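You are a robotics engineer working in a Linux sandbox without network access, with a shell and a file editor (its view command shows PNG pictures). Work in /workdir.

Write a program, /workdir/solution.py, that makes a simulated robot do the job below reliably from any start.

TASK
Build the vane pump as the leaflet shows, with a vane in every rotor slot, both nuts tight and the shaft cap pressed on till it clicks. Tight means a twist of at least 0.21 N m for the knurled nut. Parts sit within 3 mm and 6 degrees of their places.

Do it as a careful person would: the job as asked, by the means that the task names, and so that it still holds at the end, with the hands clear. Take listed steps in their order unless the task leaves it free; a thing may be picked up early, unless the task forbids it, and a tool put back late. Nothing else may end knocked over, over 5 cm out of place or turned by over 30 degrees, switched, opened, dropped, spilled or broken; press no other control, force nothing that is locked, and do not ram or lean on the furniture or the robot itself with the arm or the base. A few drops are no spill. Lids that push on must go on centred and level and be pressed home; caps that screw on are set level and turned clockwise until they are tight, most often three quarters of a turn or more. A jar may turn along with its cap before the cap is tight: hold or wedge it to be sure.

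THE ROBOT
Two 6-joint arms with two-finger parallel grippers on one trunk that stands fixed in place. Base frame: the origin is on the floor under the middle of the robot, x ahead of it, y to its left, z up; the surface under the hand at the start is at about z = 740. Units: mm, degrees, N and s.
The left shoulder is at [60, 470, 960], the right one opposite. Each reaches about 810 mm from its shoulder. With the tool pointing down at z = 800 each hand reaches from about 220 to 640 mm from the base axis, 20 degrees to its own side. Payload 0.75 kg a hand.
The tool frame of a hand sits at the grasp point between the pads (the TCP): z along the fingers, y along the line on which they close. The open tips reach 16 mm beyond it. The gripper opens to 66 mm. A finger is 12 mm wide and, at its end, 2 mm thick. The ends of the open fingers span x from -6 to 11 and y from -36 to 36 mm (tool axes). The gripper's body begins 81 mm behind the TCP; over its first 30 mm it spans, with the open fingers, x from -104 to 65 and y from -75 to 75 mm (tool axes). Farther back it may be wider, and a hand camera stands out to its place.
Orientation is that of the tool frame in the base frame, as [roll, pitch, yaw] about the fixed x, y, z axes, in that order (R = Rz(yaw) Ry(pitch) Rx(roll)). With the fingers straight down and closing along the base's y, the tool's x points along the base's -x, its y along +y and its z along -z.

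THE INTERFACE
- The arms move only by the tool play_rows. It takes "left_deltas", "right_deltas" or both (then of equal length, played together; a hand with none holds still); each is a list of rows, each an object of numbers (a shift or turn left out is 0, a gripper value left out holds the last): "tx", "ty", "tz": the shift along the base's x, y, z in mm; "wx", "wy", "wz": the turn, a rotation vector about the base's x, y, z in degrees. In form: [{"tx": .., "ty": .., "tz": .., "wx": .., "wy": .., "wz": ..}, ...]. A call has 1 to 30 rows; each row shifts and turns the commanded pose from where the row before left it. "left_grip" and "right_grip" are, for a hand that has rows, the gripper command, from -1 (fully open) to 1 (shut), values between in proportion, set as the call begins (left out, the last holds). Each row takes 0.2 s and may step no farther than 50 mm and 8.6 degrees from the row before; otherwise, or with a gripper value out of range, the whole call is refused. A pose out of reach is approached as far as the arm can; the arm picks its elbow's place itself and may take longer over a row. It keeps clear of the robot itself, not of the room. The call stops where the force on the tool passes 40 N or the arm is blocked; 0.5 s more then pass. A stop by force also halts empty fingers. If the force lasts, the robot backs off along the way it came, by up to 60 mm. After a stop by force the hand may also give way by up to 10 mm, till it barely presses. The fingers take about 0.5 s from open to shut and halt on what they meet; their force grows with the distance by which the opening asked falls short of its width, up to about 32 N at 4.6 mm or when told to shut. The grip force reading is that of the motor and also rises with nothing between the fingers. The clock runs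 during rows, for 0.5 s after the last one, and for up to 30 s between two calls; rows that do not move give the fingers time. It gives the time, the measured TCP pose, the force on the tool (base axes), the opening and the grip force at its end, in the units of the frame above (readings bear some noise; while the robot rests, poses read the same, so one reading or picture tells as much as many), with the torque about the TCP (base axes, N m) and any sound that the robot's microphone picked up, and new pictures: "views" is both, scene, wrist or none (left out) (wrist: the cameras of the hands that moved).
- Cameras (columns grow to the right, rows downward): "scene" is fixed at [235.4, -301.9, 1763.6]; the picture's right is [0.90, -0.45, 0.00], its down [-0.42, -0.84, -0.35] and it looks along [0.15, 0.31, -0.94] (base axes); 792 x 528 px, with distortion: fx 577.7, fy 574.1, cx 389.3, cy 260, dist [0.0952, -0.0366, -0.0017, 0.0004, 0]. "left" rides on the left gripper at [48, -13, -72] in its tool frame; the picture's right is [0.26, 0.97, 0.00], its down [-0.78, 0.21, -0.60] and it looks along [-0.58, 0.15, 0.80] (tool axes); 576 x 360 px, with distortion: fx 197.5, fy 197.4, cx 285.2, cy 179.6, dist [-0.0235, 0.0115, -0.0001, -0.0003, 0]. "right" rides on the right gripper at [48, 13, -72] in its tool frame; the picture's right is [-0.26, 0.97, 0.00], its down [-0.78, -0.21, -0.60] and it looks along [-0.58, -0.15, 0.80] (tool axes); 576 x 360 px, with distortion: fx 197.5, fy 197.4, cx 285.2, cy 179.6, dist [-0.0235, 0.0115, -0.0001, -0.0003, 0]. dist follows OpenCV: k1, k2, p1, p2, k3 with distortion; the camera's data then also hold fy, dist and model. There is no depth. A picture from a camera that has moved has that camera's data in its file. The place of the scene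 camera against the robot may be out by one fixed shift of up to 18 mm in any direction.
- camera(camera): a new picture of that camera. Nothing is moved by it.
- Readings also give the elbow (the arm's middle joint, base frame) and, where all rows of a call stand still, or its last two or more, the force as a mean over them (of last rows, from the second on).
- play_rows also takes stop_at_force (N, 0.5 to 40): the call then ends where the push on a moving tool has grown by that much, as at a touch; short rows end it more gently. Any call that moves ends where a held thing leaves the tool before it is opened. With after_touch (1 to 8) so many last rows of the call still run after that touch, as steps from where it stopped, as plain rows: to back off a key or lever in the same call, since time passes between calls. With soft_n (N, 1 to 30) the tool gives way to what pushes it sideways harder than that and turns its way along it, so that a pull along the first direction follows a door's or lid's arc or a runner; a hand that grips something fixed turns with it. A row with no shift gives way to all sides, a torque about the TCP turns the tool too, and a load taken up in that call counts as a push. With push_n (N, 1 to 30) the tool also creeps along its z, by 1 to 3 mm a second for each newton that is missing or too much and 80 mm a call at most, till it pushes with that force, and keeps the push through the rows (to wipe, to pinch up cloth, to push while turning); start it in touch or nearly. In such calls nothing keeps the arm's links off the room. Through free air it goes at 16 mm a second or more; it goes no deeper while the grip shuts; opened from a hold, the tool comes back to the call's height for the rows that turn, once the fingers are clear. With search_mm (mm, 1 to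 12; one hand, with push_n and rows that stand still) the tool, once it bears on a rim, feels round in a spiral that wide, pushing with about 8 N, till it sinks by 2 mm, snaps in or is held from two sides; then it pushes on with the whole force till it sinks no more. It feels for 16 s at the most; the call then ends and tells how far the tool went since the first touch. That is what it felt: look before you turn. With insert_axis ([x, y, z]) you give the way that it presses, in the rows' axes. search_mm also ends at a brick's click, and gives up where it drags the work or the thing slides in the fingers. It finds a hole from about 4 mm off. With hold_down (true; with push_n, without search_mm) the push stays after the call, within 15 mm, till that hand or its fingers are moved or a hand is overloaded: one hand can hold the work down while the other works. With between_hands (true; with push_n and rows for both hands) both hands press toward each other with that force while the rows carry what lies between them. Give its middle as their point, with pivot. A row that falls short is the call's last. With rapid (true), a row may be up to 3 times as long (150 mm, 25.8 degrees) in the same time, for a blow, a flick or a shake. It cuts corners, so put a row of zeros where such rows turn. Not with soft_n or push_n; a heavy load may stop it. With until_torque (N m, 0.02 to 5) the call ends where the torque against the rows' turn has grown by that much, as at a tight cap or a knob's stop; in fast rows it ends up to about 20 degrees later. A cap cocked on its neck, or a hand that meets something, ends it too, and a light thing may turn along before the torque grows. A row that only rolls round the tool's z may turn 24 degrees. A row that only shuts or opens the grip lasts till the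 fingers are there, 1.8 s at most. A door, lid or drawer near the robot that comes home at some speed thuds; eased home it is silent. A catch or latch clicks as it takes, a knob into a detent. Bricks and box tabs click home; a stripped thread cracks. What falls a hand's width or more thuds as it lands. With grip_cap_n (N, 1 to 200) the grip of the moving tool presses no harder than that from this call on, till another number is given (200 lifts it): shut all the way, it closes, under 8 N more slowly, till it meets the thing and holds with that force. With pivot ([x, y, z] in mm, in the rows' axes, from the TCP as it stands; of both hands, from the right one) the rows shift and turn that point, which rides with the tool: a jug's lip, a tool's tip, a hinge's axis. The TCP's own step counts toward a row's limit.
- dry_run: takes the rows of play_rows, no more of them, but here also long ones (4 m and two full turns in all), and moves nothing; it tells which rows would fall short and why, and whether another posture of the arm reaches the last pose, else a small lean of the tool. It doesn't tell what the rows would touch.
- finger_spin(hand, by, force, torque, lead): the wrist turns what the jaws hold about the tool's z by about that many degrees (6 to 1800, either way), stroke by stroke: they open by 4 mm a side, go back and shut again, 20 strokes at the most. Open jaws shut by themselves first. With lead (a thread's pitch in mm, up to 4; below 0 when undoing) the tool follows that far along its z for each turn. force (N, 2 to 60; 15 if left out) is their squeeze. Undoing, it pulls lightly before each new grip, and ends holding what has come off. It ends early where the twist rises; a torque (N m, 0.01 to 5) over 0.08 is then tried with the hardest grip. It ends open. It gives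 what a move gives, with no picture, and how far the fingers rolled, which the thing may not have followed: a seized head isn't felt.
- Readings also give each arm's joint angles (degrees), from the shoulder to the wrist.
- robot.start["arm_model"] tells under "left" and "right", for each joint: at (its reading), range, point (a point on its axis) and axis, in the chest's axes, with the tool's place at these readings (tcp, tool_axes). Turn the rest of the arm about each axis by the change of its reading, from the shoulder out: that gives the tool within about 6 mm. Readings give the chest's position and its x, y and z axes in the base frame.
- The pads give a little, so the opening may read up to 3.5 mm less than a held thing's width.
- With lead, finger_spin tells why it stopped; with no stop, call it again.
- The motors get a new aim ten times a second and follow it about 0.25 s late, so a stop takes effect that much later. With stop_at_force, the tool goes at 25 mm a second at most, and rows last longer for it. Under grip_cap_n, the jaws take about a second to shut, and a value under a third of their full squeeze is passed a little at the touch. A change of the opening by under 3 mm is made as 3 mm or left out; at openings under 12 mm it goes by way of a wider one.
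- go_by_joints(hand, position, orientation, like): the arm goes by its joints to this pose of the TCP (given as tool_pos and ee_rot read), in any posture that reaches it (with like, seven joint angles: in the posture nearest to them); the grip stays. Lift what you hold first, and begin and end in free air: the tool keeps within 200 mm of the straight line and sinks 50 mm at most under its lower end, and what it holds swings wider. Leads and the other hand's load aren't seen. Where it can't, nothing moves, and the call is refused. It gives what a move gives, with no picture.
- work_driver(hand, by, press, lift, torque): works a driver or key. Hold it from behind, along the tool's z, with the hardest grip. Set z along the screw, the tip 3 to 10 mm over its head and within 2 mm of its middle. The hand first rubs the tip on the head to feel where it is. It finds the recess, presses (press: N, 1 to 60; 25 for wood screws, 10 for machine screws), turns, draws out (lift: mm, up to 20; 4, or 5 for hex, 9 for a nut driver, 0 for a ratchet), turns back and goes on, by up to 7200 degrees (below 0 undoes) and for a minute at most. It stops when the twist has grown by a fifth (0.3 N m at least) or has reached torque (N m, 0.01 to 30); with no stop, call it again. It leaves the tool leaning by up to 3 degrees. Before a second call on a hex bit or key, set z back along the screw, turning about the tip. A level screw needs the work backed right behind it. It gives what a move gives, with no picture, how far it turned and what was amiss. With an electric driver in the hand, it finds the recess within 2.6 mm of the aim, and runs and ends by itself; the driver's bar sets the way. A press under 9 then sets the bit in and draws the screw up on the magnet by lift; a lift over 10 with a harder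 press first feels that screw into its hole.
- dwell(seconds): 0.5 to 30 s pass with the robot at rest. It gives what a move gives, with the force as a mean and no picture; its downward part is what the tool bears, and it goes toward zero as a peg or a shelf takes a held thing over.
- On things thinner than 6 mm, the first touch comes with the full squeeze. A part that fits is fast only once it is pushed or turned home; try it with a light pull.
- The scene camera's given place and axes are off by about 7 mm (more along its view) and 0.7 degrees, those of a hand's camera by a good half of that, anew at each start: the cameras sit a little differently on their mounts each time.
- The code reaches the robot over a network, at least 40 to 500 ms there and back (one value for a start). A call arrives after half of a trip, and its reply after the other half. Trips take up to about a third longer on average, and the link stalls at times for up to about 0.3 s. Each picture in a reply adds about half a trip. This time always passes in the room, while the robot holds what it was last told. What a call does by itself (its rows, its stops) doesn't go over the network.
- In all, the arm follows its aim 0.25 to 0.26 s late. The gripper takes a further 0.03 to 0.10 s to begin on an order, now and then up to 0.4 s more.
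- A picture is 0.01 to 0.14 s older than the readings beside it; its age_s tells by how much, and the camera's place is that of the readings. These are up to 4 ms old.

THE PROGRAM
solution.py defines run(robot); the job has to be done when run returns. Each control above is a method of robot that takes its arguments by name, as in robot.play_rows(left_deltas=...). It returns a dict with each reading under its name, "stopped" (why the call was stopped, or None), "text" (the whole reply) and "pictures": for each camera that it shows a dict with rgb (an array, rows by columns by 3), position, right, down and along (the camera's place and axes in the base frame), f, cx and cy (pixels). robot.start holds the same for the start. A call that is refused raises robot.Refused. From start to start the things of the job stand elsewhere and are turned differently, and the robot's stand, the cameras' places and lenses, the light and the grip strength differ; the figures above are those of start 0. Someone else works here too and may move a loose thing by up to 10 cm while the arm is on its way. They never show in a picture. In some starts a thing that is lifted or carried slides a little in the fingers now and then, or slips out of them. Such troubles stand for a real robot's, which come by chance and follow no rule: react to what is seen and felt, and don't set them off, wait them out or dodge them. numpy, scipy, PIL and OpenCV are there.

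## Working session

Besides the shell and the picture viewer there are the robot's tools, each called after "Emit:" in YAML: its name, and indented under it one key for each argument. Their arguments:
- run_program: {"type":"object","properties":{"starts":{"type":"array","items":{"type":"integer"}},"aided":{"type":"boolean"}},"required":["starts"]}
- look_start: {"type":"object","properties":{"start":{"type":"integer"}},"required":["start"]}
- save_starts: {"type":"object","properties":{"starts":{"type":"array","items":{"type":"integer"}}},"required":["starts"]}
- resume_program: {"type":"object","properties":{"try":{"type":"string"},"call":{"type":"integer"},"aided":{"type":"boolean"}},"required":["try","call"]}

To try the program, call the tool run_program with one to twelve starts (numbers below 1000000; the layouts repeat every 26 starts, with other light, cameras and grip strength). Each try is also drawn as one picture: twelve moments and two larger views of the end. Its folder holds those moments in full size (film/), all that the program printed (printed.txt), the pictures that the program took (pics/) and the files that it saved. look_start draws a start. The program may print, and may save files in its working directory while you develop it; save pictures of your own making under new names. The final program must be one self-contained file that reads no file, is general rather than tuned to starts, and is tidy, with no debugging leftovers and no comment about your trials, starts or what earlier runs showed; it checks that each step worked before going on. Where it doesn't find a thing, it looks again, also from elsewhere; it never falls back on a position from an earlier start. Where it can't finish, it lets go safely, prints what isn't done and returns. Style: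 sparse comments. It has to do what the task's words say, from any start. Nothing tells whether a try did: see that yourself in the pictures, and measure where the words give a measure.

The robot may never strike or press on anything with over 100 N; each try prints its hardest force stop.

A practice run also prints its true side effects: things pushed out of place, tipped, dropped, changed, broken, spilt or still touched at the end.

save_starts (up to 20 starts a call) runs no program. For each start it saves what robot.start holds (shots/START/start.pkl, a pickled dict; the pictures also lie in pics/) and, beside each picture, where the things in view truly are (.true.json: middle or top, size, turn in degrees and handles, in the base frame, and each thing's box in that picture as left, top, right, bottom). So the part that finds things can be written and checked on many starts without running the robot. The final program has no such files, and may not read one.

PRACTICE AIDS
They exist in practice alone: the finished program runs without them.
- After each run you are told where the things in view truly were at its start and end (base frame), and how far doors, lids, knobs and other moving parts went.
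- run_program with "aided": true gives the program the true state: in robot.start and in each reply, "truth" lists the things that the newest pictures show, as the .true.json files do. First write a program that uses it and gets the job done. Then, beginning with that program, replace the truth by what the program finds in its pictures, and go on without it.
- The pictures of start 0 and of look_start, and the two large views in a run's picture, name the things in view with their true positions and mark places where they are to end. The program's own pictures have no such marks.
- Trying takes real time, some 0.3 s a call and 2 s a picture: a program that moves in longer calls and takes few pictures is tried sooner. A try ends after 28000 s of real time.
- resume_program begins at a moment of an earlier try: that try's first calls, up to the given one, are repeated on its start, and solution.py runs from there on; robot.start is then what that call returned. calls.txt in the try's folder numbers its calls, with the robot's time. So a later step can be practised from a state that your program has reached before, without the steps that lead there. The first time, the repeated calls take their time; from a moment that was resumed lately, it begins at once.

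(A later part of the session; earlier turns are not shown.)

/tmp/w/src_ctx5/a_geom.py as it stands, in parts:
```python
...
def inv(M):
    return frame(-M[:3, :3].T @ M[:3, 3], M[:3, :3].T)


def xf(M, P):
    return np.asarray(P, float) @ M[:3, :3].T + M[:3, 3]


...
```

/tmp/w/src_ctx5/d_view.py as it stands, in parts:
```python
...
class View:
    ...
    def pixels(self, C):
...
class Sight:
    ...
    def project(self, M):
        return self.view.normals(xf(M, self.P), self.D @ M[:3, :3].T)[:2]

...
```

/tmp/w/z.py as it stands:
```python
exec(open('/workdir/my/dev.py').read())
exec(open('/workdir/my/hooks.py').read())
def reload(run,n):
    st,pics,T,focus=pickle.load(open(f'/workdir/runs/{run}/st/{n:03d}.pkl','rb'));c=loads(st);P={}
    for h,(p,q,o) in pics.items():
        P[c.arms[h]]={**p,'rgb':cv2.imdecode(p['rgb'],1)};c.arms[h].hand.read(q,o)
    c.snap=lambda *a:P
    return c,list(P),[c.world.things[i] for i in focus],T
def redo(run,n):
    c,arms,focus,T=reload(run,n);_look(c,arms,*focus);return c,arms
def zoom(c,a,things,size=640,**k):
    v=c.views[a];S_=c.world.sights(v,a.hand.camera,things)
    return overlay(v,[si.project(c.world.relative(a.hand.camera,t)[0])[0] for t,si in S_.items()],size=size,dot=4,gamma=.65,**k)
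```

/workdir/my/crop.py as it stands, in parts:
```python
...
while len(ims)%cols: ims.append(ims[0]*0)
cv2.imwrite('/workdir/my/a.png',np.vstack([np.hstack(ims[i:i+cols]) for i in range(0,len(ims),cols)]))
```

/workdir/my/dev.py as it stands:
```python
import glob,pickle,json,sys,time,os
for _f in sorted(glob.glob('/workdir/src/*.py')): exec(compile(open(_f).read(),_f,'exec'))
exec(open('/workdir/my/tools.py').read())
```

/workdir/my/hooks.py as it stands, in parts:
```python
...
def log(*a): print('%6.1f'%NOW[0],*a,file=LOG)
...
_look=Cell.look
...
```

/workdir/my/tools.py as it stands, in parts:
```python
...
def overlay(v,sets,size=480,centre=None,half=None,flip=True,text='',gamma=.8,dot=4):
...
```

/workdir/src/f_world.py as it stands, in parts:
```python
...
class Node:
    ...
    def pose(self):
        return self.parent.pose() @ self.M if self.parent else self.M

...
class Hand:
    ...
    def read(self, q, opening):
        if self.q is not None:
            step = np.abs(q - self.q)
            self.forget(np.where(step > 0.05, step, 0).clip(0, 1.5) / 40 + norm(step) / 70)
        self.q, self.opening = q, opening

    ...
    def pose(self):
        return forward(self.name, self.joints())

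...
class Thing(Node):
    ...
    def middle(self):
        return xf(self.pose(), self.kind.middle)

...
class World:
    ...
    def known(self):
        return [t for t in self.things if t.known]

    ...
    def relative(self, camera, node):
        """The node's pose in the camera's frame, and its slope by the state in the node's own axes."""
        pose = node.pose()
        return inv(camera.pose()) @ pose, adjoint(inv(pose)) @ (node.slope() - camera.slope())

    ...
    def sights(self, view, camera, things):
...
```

```bash
cd /workdir; cat > my/sum.sh <<'E'
#!/bin/bash
# sum.sh run [start]: the events of a dev run
for d in /workdir/runs/$1_start${2:-*}; do echo "## ${d##*/}"; grep -h "PRINT\|FAILED\|STOPPED\|heard\|checkpoint\|Error" $d/log.txt | sed 's/=== checkpoint //; s/ call [0-9]* cpu [0-9]*//; s/ \+/ /g; s/Traceback.*//; s/PRINT [^:]*: the/!/; s/STOPPED play_rows stopped in row [0-9]* /STOP/; s/; the commanded.*//; s/(the re.*//;s/TEXT //' | cut -c1-${W:-90} | head -${N:-45} | tr '\n' ';' | sed 's/\.[0-9] / /g; s/; /;/g'; echo; done
E
cat > my/lg.sh <<'E'
#!/bin/bash
# lg.sh rundir t0 t1 [grep -v pattern]
awk -v a=$2 -v b=$3 '$1+0>=a && $1+0<=b' /workdir/runs/$1/log.txt | grep -v "${4:-^$}" | cut -c1-${W:-150} | sed 's/  */ /g'
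E
chmod +x my/lg.sh; my/lg.sh 030_start108 112 143; echo; my/lg.sh 030_start28 135 172 " mv "
```

```text
 113.8 mv r 6 [599 -222 852] miss [0.3 -0.3 0.9] 0.2 Fz -5
 114.5 look 21 r[-0.9 2 2.5] pin:0.54/27 held [11.9 -0.2 61.2] t0.8 inB [173.6 72.5 -9.1 0.8]
 117.4 mv r 8 [510 -82 893] miss [-1.3 0.5 1.3] 0.4 Fz 1
 118.2 look 22 r[1.3 0.8 -2.5] body:0.70/251 pin:0.54/28 held [12.1 -0.2 61.1] t0.9 inB [34.5 -11.4 25.2 19.8]
 119.2 look 23 r[-0.7 0.3 -0.2] l[-0.2 0.1 0.1] body:0.67/487 pin:0.56/44 held [12.8 -0.1 61.3] t1.2 inB [34.9 -12 24.4 19.8]
 120.7 mv r 2 [509 -82 876] miss [-0.9 -0.5 0] 0.4 Fz -1
 121.5 look 24 r[-1 0.3 -0.1] l[-0.1 0 0] body:0.67/473 pin:0.55/60 held [16.1 1.6 61.5] t5.1 inB [38.2 -16.7 2.7 20.1]
 122.8 mv r 1 [507 -82 870] miss [0.7 -3.6 0] 0.4 Fz -1
 123.6 look 25 r[-1.2 0.7 5.7] l[-0.1 0 0] body:0.69/478 pin:0.52/56 held [13.6 0.1 68] t6.1 inB [35.9 -9.1 5 19.8]
 125.1 mv r 2 [508 -79 875] miss [-0.4 0.2 1.5] 0.3 Fz -1
 126.2 mv r 1 [508 -80 875] miss [-0.7 -0.7 -1.5] 0.3 Fz 2
 127.0 look 26 r[-0.5 0.1 -0.4] l[0 0.1 -0.1] body:0.69/469 pin:0.61/26 held [13.7 0.1 67.5] t1.0 inB [37 -14.2 1.5 20.2]
 128.1 mv r 1 [509 -79 873] miss [-0.5 0.1 -1.6] 0.2 Fz 2
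 129.1 mv r 1 [509 -79 875] miss [-0.5 0 0.4] 0.4 Fz 1
 129.8 look 27 r[-0.2 0.1 -0.3] l[-0.1 0 -0.1] body:0.69/476 pin:0.57/25 held [14 0.1 67.7] t1.3 inB [35.3 -13.8 2.9 19.9]
 130.9 mv r 1 [509 -79 875] miss [-0.6 -0.2 -0.2] 0.2 Fz 1
 131.8 mv r 1 [509 -79 875] miss [-0.6 -0.2 -0.2] 0.2 Fz 1
 132.5 look 28 r[-0.1 0.1 0] l[-0.1 0 0] body:0.70/474 pin:0.56/58 held [15.4 0.8 67.7] t4.4 inB [35.8 -15.4 2.4 19.8]
 135.1 mv r 7 c [506 -80 870] miss [-0.5 -3.1 -7.5] 1.0 Fz 1
 135.9 look 29 r[0.4 0.4 0.1] l[-0.1 0 0] body:0.70/461 pin:0.68/24 held [15.3 0.8 67.7] t0.9 inB [38.4 -13.3 -9.2 19.8]
 135.9 off [3.1 -1.5 2.8 -0.3 -0.4 -0.2]
 138.3 grip r 13 -> 12.5 [-0.6 -0.7 0]
 140.1 mv r 5 [505 -84 899] miss [-0.7 0.2 -0.2] 0.2 Fz -5
 140.9 look 30 r[-0.4 -0.3 -0.7] l[0 0 0] body:0.69/485 pin:0.19/52
 140.9 seated [0 -0.1 1.1 0.2 -0.2 0] 0.19 TRUE [515 -61 805] yaw 5 tilt 90
 140.9 PRINT fitting dowel pin 2: the dowel pin is not on its seat

 138.4 look 22 r[-2.7 -3.2 0] body:0.54/285 pin:0.65/41 held [30.5 -0.1 54.3] t0.5 inB [38.6 -16 27.6 -39.6]
 139.7 look 23 r[-1.1 -0.3 -0.1] l[-0.1 -0.1 0] body:0.61/498 pin:0.62/40 held [30.3 -0.2 54.4] t0.3 inB [38.6 -15.7 27.4 -39.7]
 142.7 look 24 r[-0.6 -0.2 -0.8] l[0 0 0] body:0.62/502 pin:0.54/53 held [30.6 -0.2 53.8] t0.6 inB [33.4 -12.7 11.4 -40.1]
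 145.4 look 25 r[-0.4 0 -0.1] l[0 0 0] body:0.64/498 pin:0.59/57 held [30.7 -0.2 53.6] t0.3 inB [34.1 -12.9 4.3 -39.9]
 149.0 look 26 r[-0.4 0 -0.3] l[-0.1 0 0] body:0.65/495 pin:0.56/65 held [34.5 -0.4 54.9] t4.9 inB [35.9 -14 0.8 -39.8]
 152.7 look 27 r[0.5 0.4 -0.7] l[0 0 0] body:0.67/486 pin:0.64/60 held [33.7 0 55.4] t0.7 inB [36.5 -13.3 -0.1 -39.8]
 156.9 look 28 r[-0.3 0 -0.4] l[0 0 0.1] body:0.67/486 pin:0.67/60 held [33.2 0.3 55.7] t1.4 inB [36.2 -13.2 -0.4 -39.6]
 160.7 look 29 r[0.1 -0.6 -0.2] l[-0.1 0 -0.1] body:0.66/487 pin:0.62/49 held [33.7 0.6 55.1] t0.9 inB [36.9 -12.2 -3.5 -40.3]
 160.7 off [0.9 1.8 8.5 -0.6 -0.3 -0.3]
 164.3 look 30 r[0 -0.3 0.2] l[-0.2 -0.1 0] body:0.67/496 pin:0.60/54 held [33.8 0.8 54.9] t0.8 inB [33.8 -10.6 -3.3 -40]
 164.3 off [-2.5 1.1 8.7 -0.2 0.8 0]
 167.3 grip r 13 -> 13.3 [0 0 0.2]
 170.2 look 31 r[-1 -0.7 0.3] l[0.1 0.1 0] body:0.66/476 pin:0.11/53
 170.2 seated [0 0 1 0.2 -0.2 0] 0.11 TRUE [493 135 818] yaw -51 tilt 0
 170.2 PRINT fitting dowel pin 2: the dowel pin is not on its seat
```

```bash
cd /workdir; cat > my/zm.py <<'E'
# zm.py run cols half names... : re-fits looks and shows crops centred on the load (or the focus thing)
exec(open('/tmp/w/z.py').read())
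def log(*a): pass
run,cols,half=sys.argv[1],int(sys.argv[2]),int(sys.argv[3]);ims=[]
size=min(1400//cols,460)
for n in sys.argv[4:]:
    c,arms,focus,T=reload(run,int(n[:-1]));_look(c,arms,*focus)
    a=c.arms['left' if n[-1]=='l' else 'right'];v=c.views[a];cam=a.hand.camera
    t=([x.load for x in c.arms.values() if x.load] or focus[::-1] or [c.base])[0]
    if os.environ.get('T'): t=eval(os.environ['T'])
    ce=v.pixels(xf(inv(cam.pose()),t.middle()))
    S_=c.world.sights(v,cam,[x for x in c.world.known() if x is not c.leaflet])
    im=overlay(v,[] if os.environ.get('RAW') else [si.project(c.world.relative(cam,x)[0])[0] for x,si in S_.items()],size=size,centre=ce,half=half,dot=3,gamma=.7)
    cv2.putText(im,n,(4,20),0,.7,(0,0,0),4);cv2.putText(im,n,(4,20),0,.7,(255,255,255),1);ims.append(im)
while len(ims)%cols: ims.append(ims[0]*0)
cv2.imwrite('/workdir/my/a.png',np.vstack([np.hstack(ims[i:i+cols]) for i in range(0,len(ims),cols)])[:,:,::-1])
E
rm -f my/a.png; python my/zm.py 030_start108 4 60 23r 24r 25r 28r 23l 24l 25l 28l
```

```text
(no output)
```

View /workdir/my/a.png

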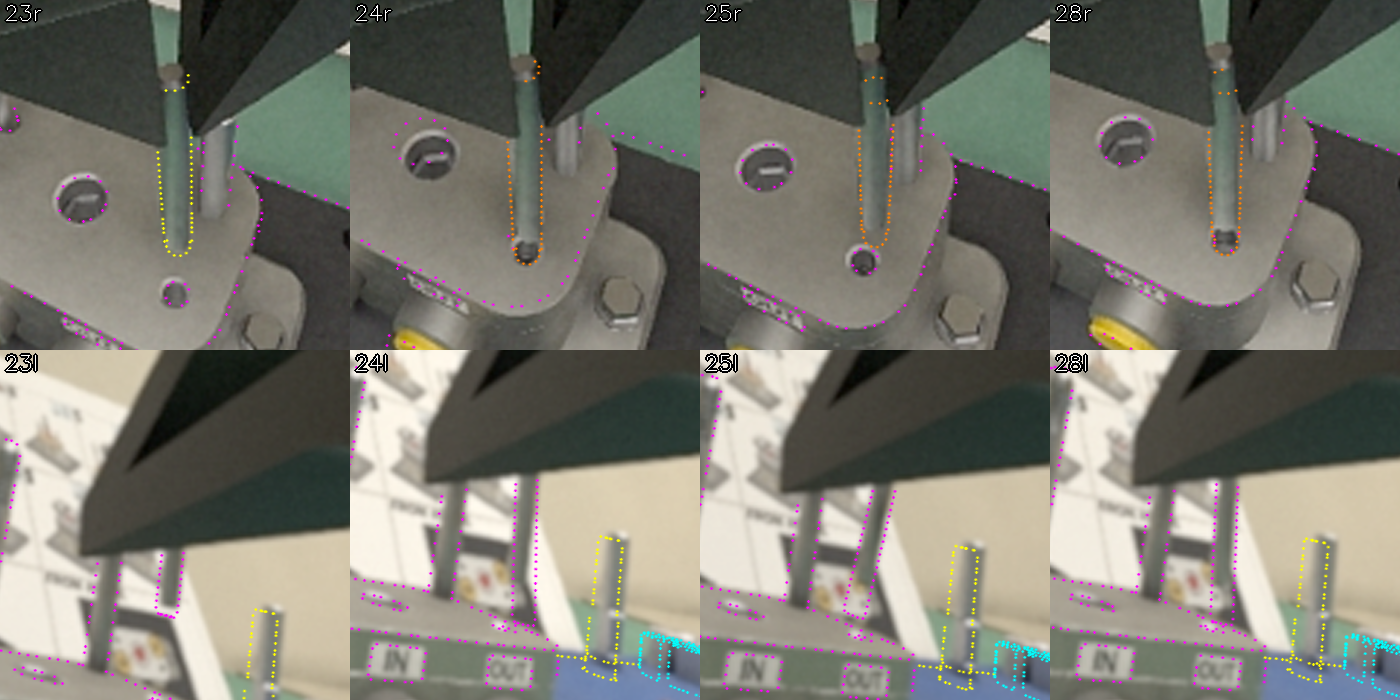

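```bash
cd /workdir; rm -f my/a.png; python my/zm.py 030_start28 5 50 25r 26r 28r 29r 30r 25l 26l 28l 29l 30l; my/lg.sh 030_start28 143 165 " look "
```

```text
 144.5 mv r 3 [463 57 868] miss [0.1 0.9 1.2] 0.2 Fz 0
 147.1 mv r 1 [463 57 868] miss [0.2 0.8 0.4] 0.2 Fz 1
 148.0 mv r 1 [463 57 868] miss [0.3 0.8 0.4] 0.3 Fz 1
 150.6 mv r 1 [460 54 870] miss [1.3 0 0] 0.3 Fz -3
 151.8 mv r 1 [461 55 869] miss [-1.3 -2.3 -2.6] 0.7 Fz -3
 154.6 mv r 1 [460 54 870] miss [0.3 1.1 2.7] 0.4 Fz -4
 155.7 mv r 1 [460 54 870] miss [-0.7 -1.2 -3.5] 0.4 Fz -2
 159.7 mv r 7 c [459 55 862] miss [1.2 -1.1 1.3] 0.3 Fz 4
 160.7 off [0.9 1.8 8.5 -0.6 -0.3 -0.3]
 163.3 mv r 7 c [459 56 858] miss [2.1 1.1 4.3] 0.8 Fz 7
 164.3 off [-2.5 1.1 8.7 -0.2 0.8 0]
```

View /workdir/my/a.png

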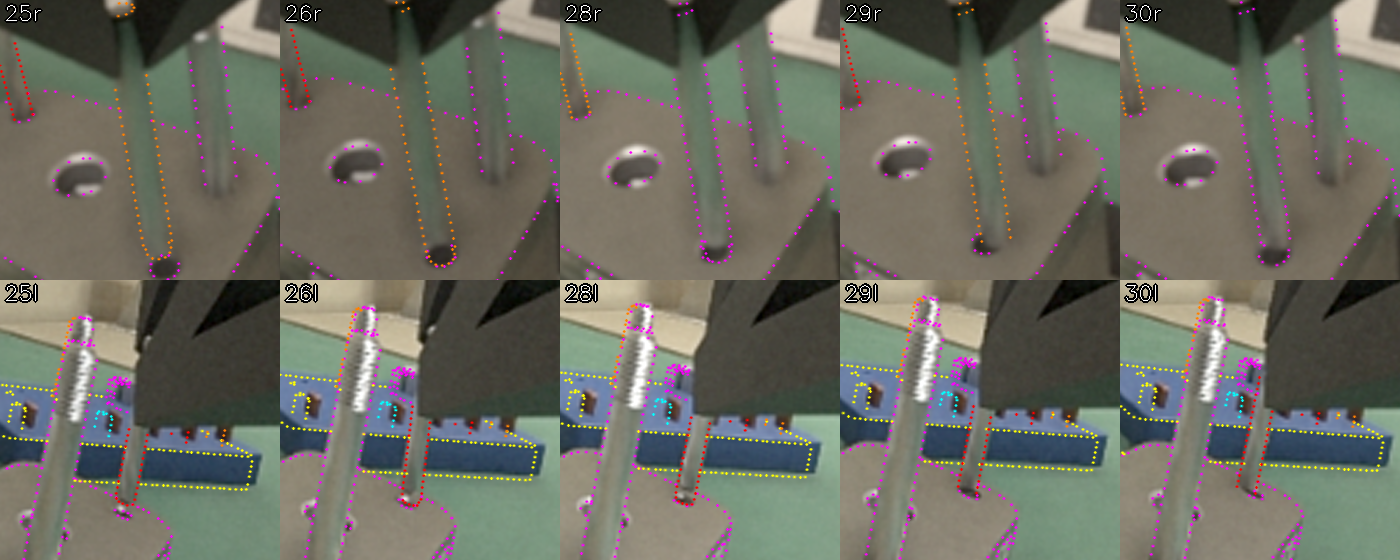

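```bash
cd /workdir; my/lg.sh 030_start108 236 345 | cut -c1-140 | grep -v " off " | tail -62
```

```text
 254.1 mv l 5 [512 209 788] miss [-0.1 -0.3 -1] 0.2 Fz 3
 254.9 look 48 l[0.5 0.1 0.6] board:0.70/134 bronze:0.65/243
 256.1 mv l 1 [513 209 785] miss [0.3 0.1 1] 0.2 Fz 4
 257.2 mv l 2 c [513 209 777] miss [0.3 -0.3 -0.7] 0.2 Fz 3
 258.0 look 49 l[0.1 -0.1 0.2] board:0.78/97 bronze:0.67/233
 259.8 grip l 0 -> 57.8 [0.6 -0.2 0.1]
 260.5 look 50 l[0.1 0 0] bronze:0.69/232 held [9.9 0.1 17.1] t0.2 inB [-249.3 -6.9 -42.7 -7.7]
 262.7 mv l 6 [514 208 817] miss [-2.3 0.6 -7.2] 1.2 Fz -9
 263.5 look 51 l[0.4 0 -0.2] bronze:0.68/231 held [9.8 0 17.3] t1.0 inB [-249.8 -9.7 -10.3 -8]
 269.0 mv l 14 [523 -39 910] miss [0.5 0.5 6.9] 0.6 Fz -0
 269.8 look 52 l[-0.1 -1.3 2] body:0.68/109 bronze:0.69/230 held [9.9 0.1 17.5] t0.8 inB [-1 -1.6 95.9 0.3]
 273.1 mv r 11 [484 -142 968] miss [-1.3 0.2 0.1] 0.3 Fz -1
 273.9 look 53 l[0.1 -0.3 0.3] r[0.4 0.1 -1.9] body:0.65/331 bronze:0.68/272 held [9.9 0 17.6] t0.9 inB [-1.8 -2.3 95 0.1]
 275.6 mv l 3 [525 -42 893] miss [-1.4 1.1 -3] 1.0 Fz -2
 276.3 look 54 l[0.2 -1.2 -0.2] r[-0.1 -0.7 0] body:0.63/340 bronze:0.70/298 held [9.8 0 17.6] t1.3 inB [-0.8 -1.7 68.9 0.1]
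 277.6 mv l 2 [525 -42 886] miss [-0.6 0.3 0] 0.6 Fz -2
 278.4 look 55 l[0 -0.7 -0.1] r[0.1 -0.2 0.1] body:0.66/328 bronze:0.71/302 held [9.8 0 17.6] t1.1 inB [0.1 -0.9 65 0.1]
 279.5 mv l 1 [525 -43 886] miss [-0.4 0.2 -0.3] 0.3 Fz -3
 280.3 look 56 l[0 -0.2 -0.4] r[0.1 -0.2 0] body:0.67/325 bronze:0.71/304 held [9.8 0 17.6] t0.8 inB [-0.4 -0.5 64.3 0]
 282.8 mv l 7 c [525 -43 881] miss [-0.4 0.4 0.7] 0.4 Fz -2
 283.6 look 57 l[0.2 -0.3 0.1] r[0.1 -0.2 0.1] body:0.68/324 bronze:0.72/309 held [9.8 0 17.6] t0.8 inB [-0.4 -0.4 60.5 0.1]
 286.0 mv l 7 c [525 -43 877] miss [-0.1 0.5 2.6] 0.2 Fz -1
 286.8 look 58 l[-0.2 -0.4 0.1] r[0.1 -0.2 0] body:0.67/323 bronze:0.72/315 held [9.8 -0.1 17.6] t0.7 inB [-0.2 -0.5 58.6 -0.1]
 289.1 mv l 7 c [525 -43 876] miss [-0.5 -1.1 1.8] 0.3 Fz -2
 289.9 look 59 l[0.3 0 0] r[0.1 -0.2 -0.1] body:0.70/318 bronze:0.71/319 held [9.8 -0.1 17.7] t0.6 inB [1 -0.3 55.8 -0.1]
 292.2 mv l 7 c [526 -43 867] miss [-0.2 -0.6 5.5] 0.3 Fz 0
 293.0 look 60 l[0.1 -0.5 0.6] r[0 0 0.1] body:0.67/346 bronze:0.70/311 held [9.9 -0.1 17.8] t0.8 inB [1.1 -0.2 50.5 0]
 295.6 mv l 7 c [526 -43 867] miss [-0.2 -0.8 3.8] 0.2 Fz -2
 296.4 look 61 l[0 -0.2 0.2] r[0.1 -0.1 0.1] body:0.69/339 bronze:0.70/311 held [9.9 -0.1 17.8] t0.6 inB [0.9 -0.2 49.9 -0.1]
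 298.8 mv l 7 c [526 -43 864] miss [-0.4 -0.9 1.6] 0.4 Fz -1
 299.6 look 62 l[0.3 0 0.3] r[0.1 0 0] body:0.67/356 bronze:0.69/307 held [9.8 -0.1 18] t0.9 inB [1 -0.2 44.6 -0.2]
 302.4 mv l 7 c [526 -43 860] miss [-0.3 -1 5] 0.3 Fz -1
 303.2 look 63 l[0 -0.1 0] r[0.1 -0.2 -0.1] body:0.65/370 bronze:0.70/308 held [9.8 -0.1 18] t0.9 inB [0.8 -0.2 42.7 0.1]
 305.7 mv l 7 c [526 -43 859] miss [-0.3 -0.7 5.2] 0.4 Fz -1
 306.4 look 64 l[0.1 -0.2 0.1] r[0.1 0 0] body:0.67/364 bronze:0.70/307 held [9.8 -0.1 18] t0.8 inB [0.8 -0.4 42.7 -0.1]
 309.0 mv l 7 c [526 -43 857] miss [-0.3 -1 2.8] 0.3 Fz -1
 309.8 look 65 l[0 0.4 0.1] r[0 -0.1 0] body:0.61/395 bronze:0.70/285 held [9.9 0 18] t0.5 inB [0.6 -0.2 37.8 0.1]
 312.4 mv l 7 c [526 -44 844] miss [-0.2 -0.1 4.8] 0.2 Fz -0
 313.1 look 66 l[0 0 0.5] r[-0.1 0 0] body:0.62/392 bronze:0.70/292 held [9.8 0 18.2] t0.5 inB [0.2 -0.3 27.3 0.2]
 315.6 mv l 7 c [526 -44 834] miss [0.7 -0.6 -0.1] 0.4 Fz -2
 316.4 look 67 l[0.1 0.4 0.5] r[-0.2 0.2 0.3] body:0.60/398 bronze:0.68/292 held [9.9 0 18.2] t1.0 inB [-0.2 0.4 12.1 -0.1]
 319.5 mv l 7 c [526 -44 819] miss [0.7 -0.3 7.7] 0.3 Fz 3
 320.3 look 68 l[0.1 0.4 0.5] r[-0.3 0 0] body:0.62/379 bronze:0.71/294 held [9.7 0 18.6] t0.4 inB [0.2 0.4 5.6 0]
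 322.5 mv l 6 c [526 -44 819] miss [0.4 0.1 7.6] 0.9 Fz 3
 323.2 look 69 l[0.4 0.1 -0.2] r[-0.1 0 0.1] body:0.65/382 bronze:0.70/293 held [9.8 0 18.5] t1.0 inB [0 0.3 5.2 0]
 325.8 mv l 6 c [526 -44 817] miss [0.7 0.1 9.7] 0.7 Fz 6
 326.6 look 70 l[-0.1 -0.1 0.2] r[-0.1 0 0] body:0.65/380 bronze:0.69/293 held [10 0 18.5] t1.1 inB [0.1 0.3 5.1 0]
 328.8 mv l 6 c [526 -44 814] miss [1 -0.4 11.7] 1.2 Fz 9
 329.6 look 71 l[-0.2 -0.1 0.5] r[-0.1 0 0] body:0.62/378 bronze:0.68/295 held [9.9 0 17.9] t1.9 inB [0.2 0.3 5.1 -0.1]
 331.1 mv l 2 c [530 -47 831] miss [-3.1 2.5 -4.5] 1.7 Fz -1
 331.9 look 72 l[0.5 -0.4 0] r[0 0 0] body:0.67/381 bronze:0.70/292 held [9.9 -0.1 18] t1.8 inB [0 0.1 5.2 0]
 333.2 mv l 1 [527 -44 830] miss [-0.2 0 1] 0.7 Fz -4
 333.9 mv l 1 [527 -45 830] miss [-0.1 0.2 1.2] 0.6 Fz -1
 334.7 look 73 l[0.2 0 -0.1] r[0 -0.1 0] body:0.65/388 bronze:0.70/294 held [9.9 -0.2 18] t1.9 inB [-0.2 -0.2 10.2 -0.7]
 336.0 mv l 1 [527 -45 830] miss [0 -0.1 0.7] 0.4 Fz -2
 336.8 mv l 1 [527 -45 830] miss [-0.2 0.1 0.4] 0.4 Fz -2
 337.6 look 74 l[0.1 -0.1 0.1] r[0 0 0] body:0.66/391 bronze:0.71/293 held [9.9 -0.2 17.9] t1.7 inB [-0.1 -0.3 9.6 -0.8]
 338.6 mv l 1 [527 -45 830] miss [-0.2 0.1 0.6] 0.4 Fz -1
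 339.4 mv l 1 [527 -45 830] miss [-0.2 0.1 0.6] 0.4 Fz -1
 340.2 look 75 l[0.1 0 0.1] r[0.1 0 0] body:0.64/388 bronze:0.71/292 held [9.9 -0.2 18] t1.7 inB [0 -0.2 9.7 -0.9]
 344.1 mv l 6 c [527 -45 817] miss [0.9 0 9.5] 0.6 Fz 7
 344.9 look 76 l[-0.3 0 0.8] r[-0.1 0 0] body:0.65/383 bronze:0.68/295 held [9.9 -0.2 18.1] t1.2 inB [0.2 0.2 5.3 -0.2]
```

```bash
cd /workdir; wc -l src/*.py; cat src/f_world.py
```

```text
   119 src/a_geom.py
   126 src/b_shape.py
   173 src/c_parts.py
   179 src/d_view.py
    79 src/e_kin.py
   320 src/f_world.py
   202 src/g_arm.py
   191 src/h_plan.py
   237 src/i_cell.py
   371 src/j_hands.py
   258 src/k_build.py
  2255 total
# ---------------------------------------------------------------- what is known, and how well

STATES = 204
FLOOR = np.diag([0.1, 0.1, 0.1, 0.15, 0.15, 0.15]) ** 2
JOINT_ERROR = np.array([0.8, 1.0, 1.0, 2.0, 2.0, 2.5])
JOINT_PLAY = np.array([0.25, 0.35, 0.35, 0.7, 0.7, 0.7])


class Node:
    """A pose under a parent; its error has six entries in the world's covariance."""

    def __init__(self, world, parent=None, M=np.eye(4), sigma=np.zeros(6)):
        self.world, self.index = world, world.claim(self)
        self.put(parent, M, sigma)

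    def put(self, parent, M, sigma):
        self.parent, self.M = parent, M
        self.world.P[self.index] = self.world.P[:, self.index] = 0
        self.doubt(sigma)

    def doubt(self, sigma):
        sigma = np.asarray(sigma, float)
        self.world.P[self.index, self.index] += sigma if sigma.ndim == 2 else np.diag(sigma ** 2)

    def pose(self):
        return self.parent.pose() @ self.M if self.parent else self.M

    def slope(self):
        J = self.parent.slope() if self.parent else np.zeros((6, STATES))
        J[:, self.index] += adjoint(self.pose())
        return J

    def correct(self, dx):
        self.M = self.M @ nudge(dx[self.index])


class Hand:
    """A tool frame: the joints as read, plus a lasting error and a play that changes as they move."""

    def __init__(self, world, name):
        self.world, self.name, self.parent = world, name, None
        self.index, self.play_index = world.claim(self), world.claim()
        self.q, self.offset, self.play = None, np.zeros(6), np.zeros(6)
        self.opening = OPEN
        world.P[self.index, self.index] = np.diag(JOINT_ERROR ** 2)
        world.P[self.play_index, self.play_index] = np.diag(JOINT_PLAY ** 2)
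        self.camera = Node(world, self, CAMERA[name], (2.5, 3.2, 5.5, 0.35, 0.35, 0.35))

    def read(self, q, opening):
        if self.q is not None:
            step = np.abs(q - self.q)
            self.forget(np.where(step > 0.05, step, 0).clip(0, 1.5) / 40 + norm(step) / 70)
        self.q, self.opening = q, opening

    def forget(self, amount):
        keep, P, i = np.exp(-amount * np.ones(6)), self.world.P, self.play_index
        self.play *= keep
        P[i] *= keep[:, None]
        P[:, i] *= keep
        P[i, i] += np.diag(JOINT_PLAY ** 2 * (1 - keep ** 2))

    def loosen(self):
        self.world.P[self.play_index, self.play_index] += np.diag(1.5 * JOINT_PLAY) ** 2

    def error(self):
        return self.offset + self.play

    def joints(self):
        return self.q + self.error()

    def pose(self):
        return forward(self.name, self.joints())

    def slope(self):
        J = np.zeros((6, STATES))
        J[:, self.index] = J[:, self.play_index] = jacobian(self.name, self.joints(), np.zeros(3))
        return J

    def correct(self, dx):
        self.offset += dx[self.index]
        self.play += dx[self.play_index]

    def shape(self):
        return hand_shape(round(self.opening))


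class Thing(Node):
    def __init__(self, world, kind):
        super().__init__(world)
        self.kind, self.known, self.seen = kind, False, False
        self.score = self.size = 0.0
        world.things.append(self)

    def put(self, parent, M, sigma):
        super().put(parent, M, sigma)
        self.known = self.seen = True

    def root(self):
        return self.parent.root() if isinstance(self.parent, Thing) else self

    def middle(self):
        return xf(self.pose(), self.kind.middle)

    def solids(self, M=np.eye(4)):
        M = M @ self.pose()
        return [s.at(M) for s in self.kind.shape.solids]


class World:
    """Poses of hands, cameras and things, kept in one Kalman filter that is fed with edges."""

    def __init__(self):
        self.P, self.nodes, self.used, self.things = np.zeros((STATES, STATES)), [], 0, []
        self.hands = {name: Hand(self, name) for name in SIDES}
        self.scene = Node(self)

    def claim(self, node=None):
        self.nodes += [node] if node else []
        self.used += 6
        return slice(self.used - 6, self.used)

    def known(self):
        return [t for t in self.things if t.known]

    def correct(self, dx):
        for node in self.nodes:
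            node.correct(dx)

    def relative(self, camera, node):
        """The node's pose in the camera's frame, and its slope by the state in the node's own axes."""
        pose = node.pose()
        return inv(camera.pose()) @ pose, adjoint(inv(pose)) @ (node.slope() - camera.slope())

    def screens(self, camera):
        """Solids in the camera's frame, by their owner."""
        back = inv(camera.pose())
        out = {t: t.solids(back) for t in self.known()}
        for hand in self.hands.values():
            solids, M = hand.shape().solids, back @ hand.pose()
            out[hand] = [s.at(M, 0.9) for s in solids[:4]] if camera.parent is hand else [s.at(M, 1.5) for s in solids]
        return out

    def sights(self, view, camera, things):
        screens, back = self.screens(camera), inv(camera.pose())
        out = {}
        for t in things:
            M = back @ t.pose()
            if view.shows(xf(M, t.kind.shape.skin[::3])).any():
                sight = Sight.of(view, t.kind.shape, M, [s for o, solids in screens.items() if o is not t for s in solids])
                if len(sight.P) >= 4:
                    out[t] = sight
        return out

    def absorb(self, camera, lead, M, sights):
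        """Takes in the edges of the sights, starting with lead at pose M in the camera."""
        now, A = self.relative(camera, lead)
        total = self.P @ A.T @ np.linalg.solve(A @ self.P @ A.T + FLOOR * 0.1, local_delta(now, M))
        self.correct(total)
        sights = sights()
        if not sights:
            self.correct(-total)
            return sights
        for spread in (1.6, 1.3, 1.0, 1.0):
            rows, pulls = [], []
            for node, sight in sights.items():
                M, A = self.relative(camera, node)
                H, g = sight.terms(M, spread)
                soften = np.linalg.inv(np.eye(6) + H @ FLOOR)
                rows.append((A, soften @ H @ A))
                pulls.append(soften @ g)
            A, HA = (np.vstack(part) for part in zip(*rows))
            gain = np.linalg.solve(np.eye(len(A)) + A @ self.P @ HA.T, A @ self.P).T
            dx = gain @ (np.concatenate(pulls) + HA @ total) - total
            self.correct(dx)
            total += dx
        self.P -= gain @ HA @ self.P
        self.P = (self.P + self.P.T) / 2
        return sights

    def observe(self, view, camera, group, least=0.4, start=None):
        """Fits a group of things that lie firmly together. None: not in view; False: not borne out."""
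        lead = group[0]
        M, A = self.relative(camera, lead)
        if start is None:
            sights = self.sights(view, camera, group)
            if sum(s.size for s in sights.values()) < 7:
                return None
            inner = {t: inv(lead.pose()) @ t.pose() for t in sights}
            whole = Sight(view, np.vstack([xf(inner[t], s.P) for t, s in sights.items()]),
                          np.vstack([s.D @ inner[t][:3, :3].T for t, s in sights.items()]),
                          np.concatenate([s.weight for s in sights.values()]))
            start, score = whole.search(M, A @ self.P @ A.T + FLOOR)
            if score < least:
                return False
        for t, sight in self.absorb(camera, lead, start, lambda: self.sights(view, camera, group)).items():
            score = sight.score(self.relative(camera, t)[0])
            t.score = (t.score * t.size + score * sight.size) / (t.size + sight.size)
            t.size += sight.size
        return True

    def group(self, lead):
        return [lead] + [t for t in self.known() if t is not lead and t.root() is lead]

    def calibrate(self, picture, hand):
        """Finds where a hand's camera sits from the outline of its fingers."""
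        view, shape = View(picture, (62, 110)), hand_shape(round(hand.opening, 1))
        view.faint = 5.0
        M, A = self.relative(hand.camera, hand)
        keep = view.shows(xf(M, shape.P))
        sight = Sight(view, shape.P[keep], shape.D[keep], np.ones(keep.sum()))
        cov = A @ self.P @ A.T
        wide = min(max(2 * sight.blur(M, cov), 2), 14)
        poses = [sight.settle(M, M, cov, np.geomspace(spread, 1.2, 14)) for spread in (wide, wide / 2)]
        M = max(poses + [sight.search(M, cov)[0]], key=sight.score)
        if sight.score(M) < 0.68:
            return False
        self.absorb(hand.camera, hand, M, lambda: {hand: sight})
        return True

    def colour_score(self, view, camera, kind, pose, screens):
        C = xf(inv(camera.pose()) @ pose, kind.spots)
        C = C[view.shows(C) & ~hidden(screens, np.zeros(3), C)]
        return view.sample(view.likeness(kind.colour), C).mean() if len(C) >= 0.25 * len(kind.spots) else 0.0

    def candidates(self, view, camera, kind, rest, area, count):
        """Poses, turned about the vertical from rest, where the picture has the kind's colour: (value, pose)."""
        spots, skin = xf(rest, kind.spots), xf(rest, kind.shape.skin)
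        level = spots[:, 2].min() if kind is LEAFLET else spots[:, 2].mean()
        spots = spots[np.abs(spots[:, 2] - level) < 30, :2]
        step = float(np.clip(kind.radius / 14, 1.5, 5))
        pad = norm(skin[:, :2], axis=1).max() + 14
        x, y = np.meshgrid(np.arange(area[0] - pad, area[1] + pad, step), np.arange(area[2] - pad, area[3] + pad, step))
        points, eye = np.stack([x, y, 0 * x + level], -1), camera.pose()[:3, 3]
        C = xf(inv(camera.pose()), points)
        like = np.where(view.shows(C), view.sample(view.likeness(kind.colour), C), 0.25).astype(np.float32)
        lit = like > 0.3
        behind = C[lit] * (eye[2] - TABLE) / (eye[2] - level)
        taken = [s for o, solids in self.screens(camera).items() if getattr(o, 'kind', 0) not in (BOARD, TRAY) for s in solids]
        like[lit] *= 1 - 0.6 * hidden(taken, np.zeros(3), behind)
        like = cv2.GaussianBlur(like, (0, 0), 1.0)
        ground = view.ground_edges(xf(inv(camera.pose()), points)) if kind is BRONZE else None
        rim = np.array([(skin[np.argmax(skin @ d)] + 11 * d)[:2] for d in FACES[:16]])
        if kind is LEAFLET:
            rim = np.r_[spots - (22, 0), [(4, -222), (4, 222)] * 2]
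        period = kind.period if tilt_of(rest) < 10 or tilt_of(rest) > 170 else 360
        yaws = np.arange(-30, 31, 5) if kind is LEAFLET else np.arange(0, period, 10 if kind.radius > 80 else 15) - 180
        best, best_yaw, n = np.full(like.shape, -1, np.float32), np.zeros(like.shape), int(pad / step) + 4
        for yaw in yaws if len(yaws) else [0]:
            kernel = np.zeros((2 * n + 1,) * 2, np.float32)
            for P, weight in ((spots, 1), (rim, -0.7)):
                u, v = (P @ rz(yaw)[:2, :2].T / step + n + 0.5).astype(int).T
                np.add.at(kernel, (v, u), weight / len(P))
            value = cv2.filter2D(like, -1, kernel)
            if kind is BRONZE:
                value = 0.4 * value + outline_match(ground, xf(flat(yaw=yaw), kind.shape.P), kind.shape.D @ rz(yaw).T, step, n)
            best_yaw[value > best] = yaw
            best = np.maximum(best, value)
        inside = (x > area[0]) & (x < area[1]) & (y > area[2]) & (y < area[3])
        v, u = np.nonzero((best >= cv2.dilate(best, np.ones((9, 9)))) & inside & (best > 0.16))
        return [(best[v[i], u[i]], flat(x[v[i], u[i]], y[v[i], u[i]], 0, best_yaw[v[i], u[i]]) @ rest)
                for i in np.argsort(-best[v, u])[:count]]

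    def find(self, view, camera, kind, rests, area, lean, likely, count=6):
        """Looks for a thing within area: (score, pose, the level pose that it was sought from) or None.

        rests are the ways it may lie, lean is the spread of its height and tilt, likely tells where it can be."""
        back, eye = inv(camera.pose()), camera.pose()[:3, 3]
        screens = [s for o, solids in self.screens(camera).items() if getattr(o, 'kind', 0) is not BOARD for s in solids]
        found = []
        for rest in rests:
            places = [(value, pose) for value, pose in self.candidates(view, camera, kind, rest, area, count) if likely(pose)]
            if kind in PLATES:
                places += [(value, pose @ flat(yaw=yaw)) for value, pose in places[:2] for yaw in (45, 90, 135)]
            for value, pose in places:
                ray = (pose[:3, 3] - eye) / (pose[2, 3] - eye[2])
                J = adjoint(frame(-pose[:3, 3])) @ camera.slope()
                unsure = np.diag(J @ self.P @ J.T)
                cov = np.diag([3.5, 3.5, 0, lean[1], lean[1], 6 if kind.period or tilt_of(rest) > 10 else 0]) ** 2
                cov[:3, :3] += np.outer(ray, ray) * (lean[0] ** 2 + unsure[2])
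                cov[3:5, 3:5] += np.diag(unsure[3:5])
                back_turn = adjoint(frame(R=pose[:3, :3].T))
                cov, M = back_turn @ cov @ back_turn.T, back @ pose
                sight = Sight.of(view, kind.shape, M, screens, 160)
                if len(sight.P) < 6:
                    continue
                prior, M = M, sight.search(M, cov)[0]
                sight = Sight.of(view, kind.shape, M, screens)
                if len(sight.P) < 6:
                    continue
                M = sight.settle(M, prior, cov, (1.5, 1.2, 1.0))
                share = min(sight.size / max(Sight.of(view, kind.shape, M, (), 100).size, 1) * 1.4, 1)
                colour = self.colour_score(view, camera, kind, camera.pose() @ M, screens)
                score = sight.score(M) * np.sqrt(colour * share * min(value + 0.45, 1))
                found.append((score, camera.pose() @ M, pose))
        return max(found, key=lambda f: f[0], default=None)

    def enter(self, view, camera, thing, found, lean):
        """Enters a thing where find saw it."""
        _, pose, level = found
        spin = heading((pose[:3, :3] @ level[:3, :3].T)[:, 0])
        level = frame((*pose[:2, 3], level[2, 3]), rz(spin) @ level[:3, :3])
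        thing.put(None, level, lying_doubt(level, 30, *lean, 15 if thing.kind.period or tilt_of(level) > 10 else 0))
        self.observe(view, camera, [thing], start=inv(camera.pose()) @ pose)


def outline_match(field, P, D, step, n):
    """How well the top edges of the samples P, D lie on a field of edge directions, for each shift."""
    top = P[:, 2] > P[:, 2].max() - 1
    kernel = np.zeros((2 * n + 1, 2 * n + 1, 2), np.float32)
    (u, v), (dx, dy) = (P[top, :2] / step + n + 0.5).astype(int).T, D[top, :2].T
    np.add.at(kernel, (v, u), np.c_[dy * dy - dx * dx, -2 * dx * dy] / top.sum())
    return 2 * sum(cv2.filter2D(field[..., k], -1, kernel[..., k]) for k in (0, 1))


def lying_doubt(pose, across, height, tilt, yaw):
    """Covariance in a pose's own axes from spreads in the room's axes."""
    A = adjoint(frame(R=pose[:3, :3].T))
    return A @ np.diag([across, across, height, tilt, tilt, yaw]) ** 2 @ A.T
```

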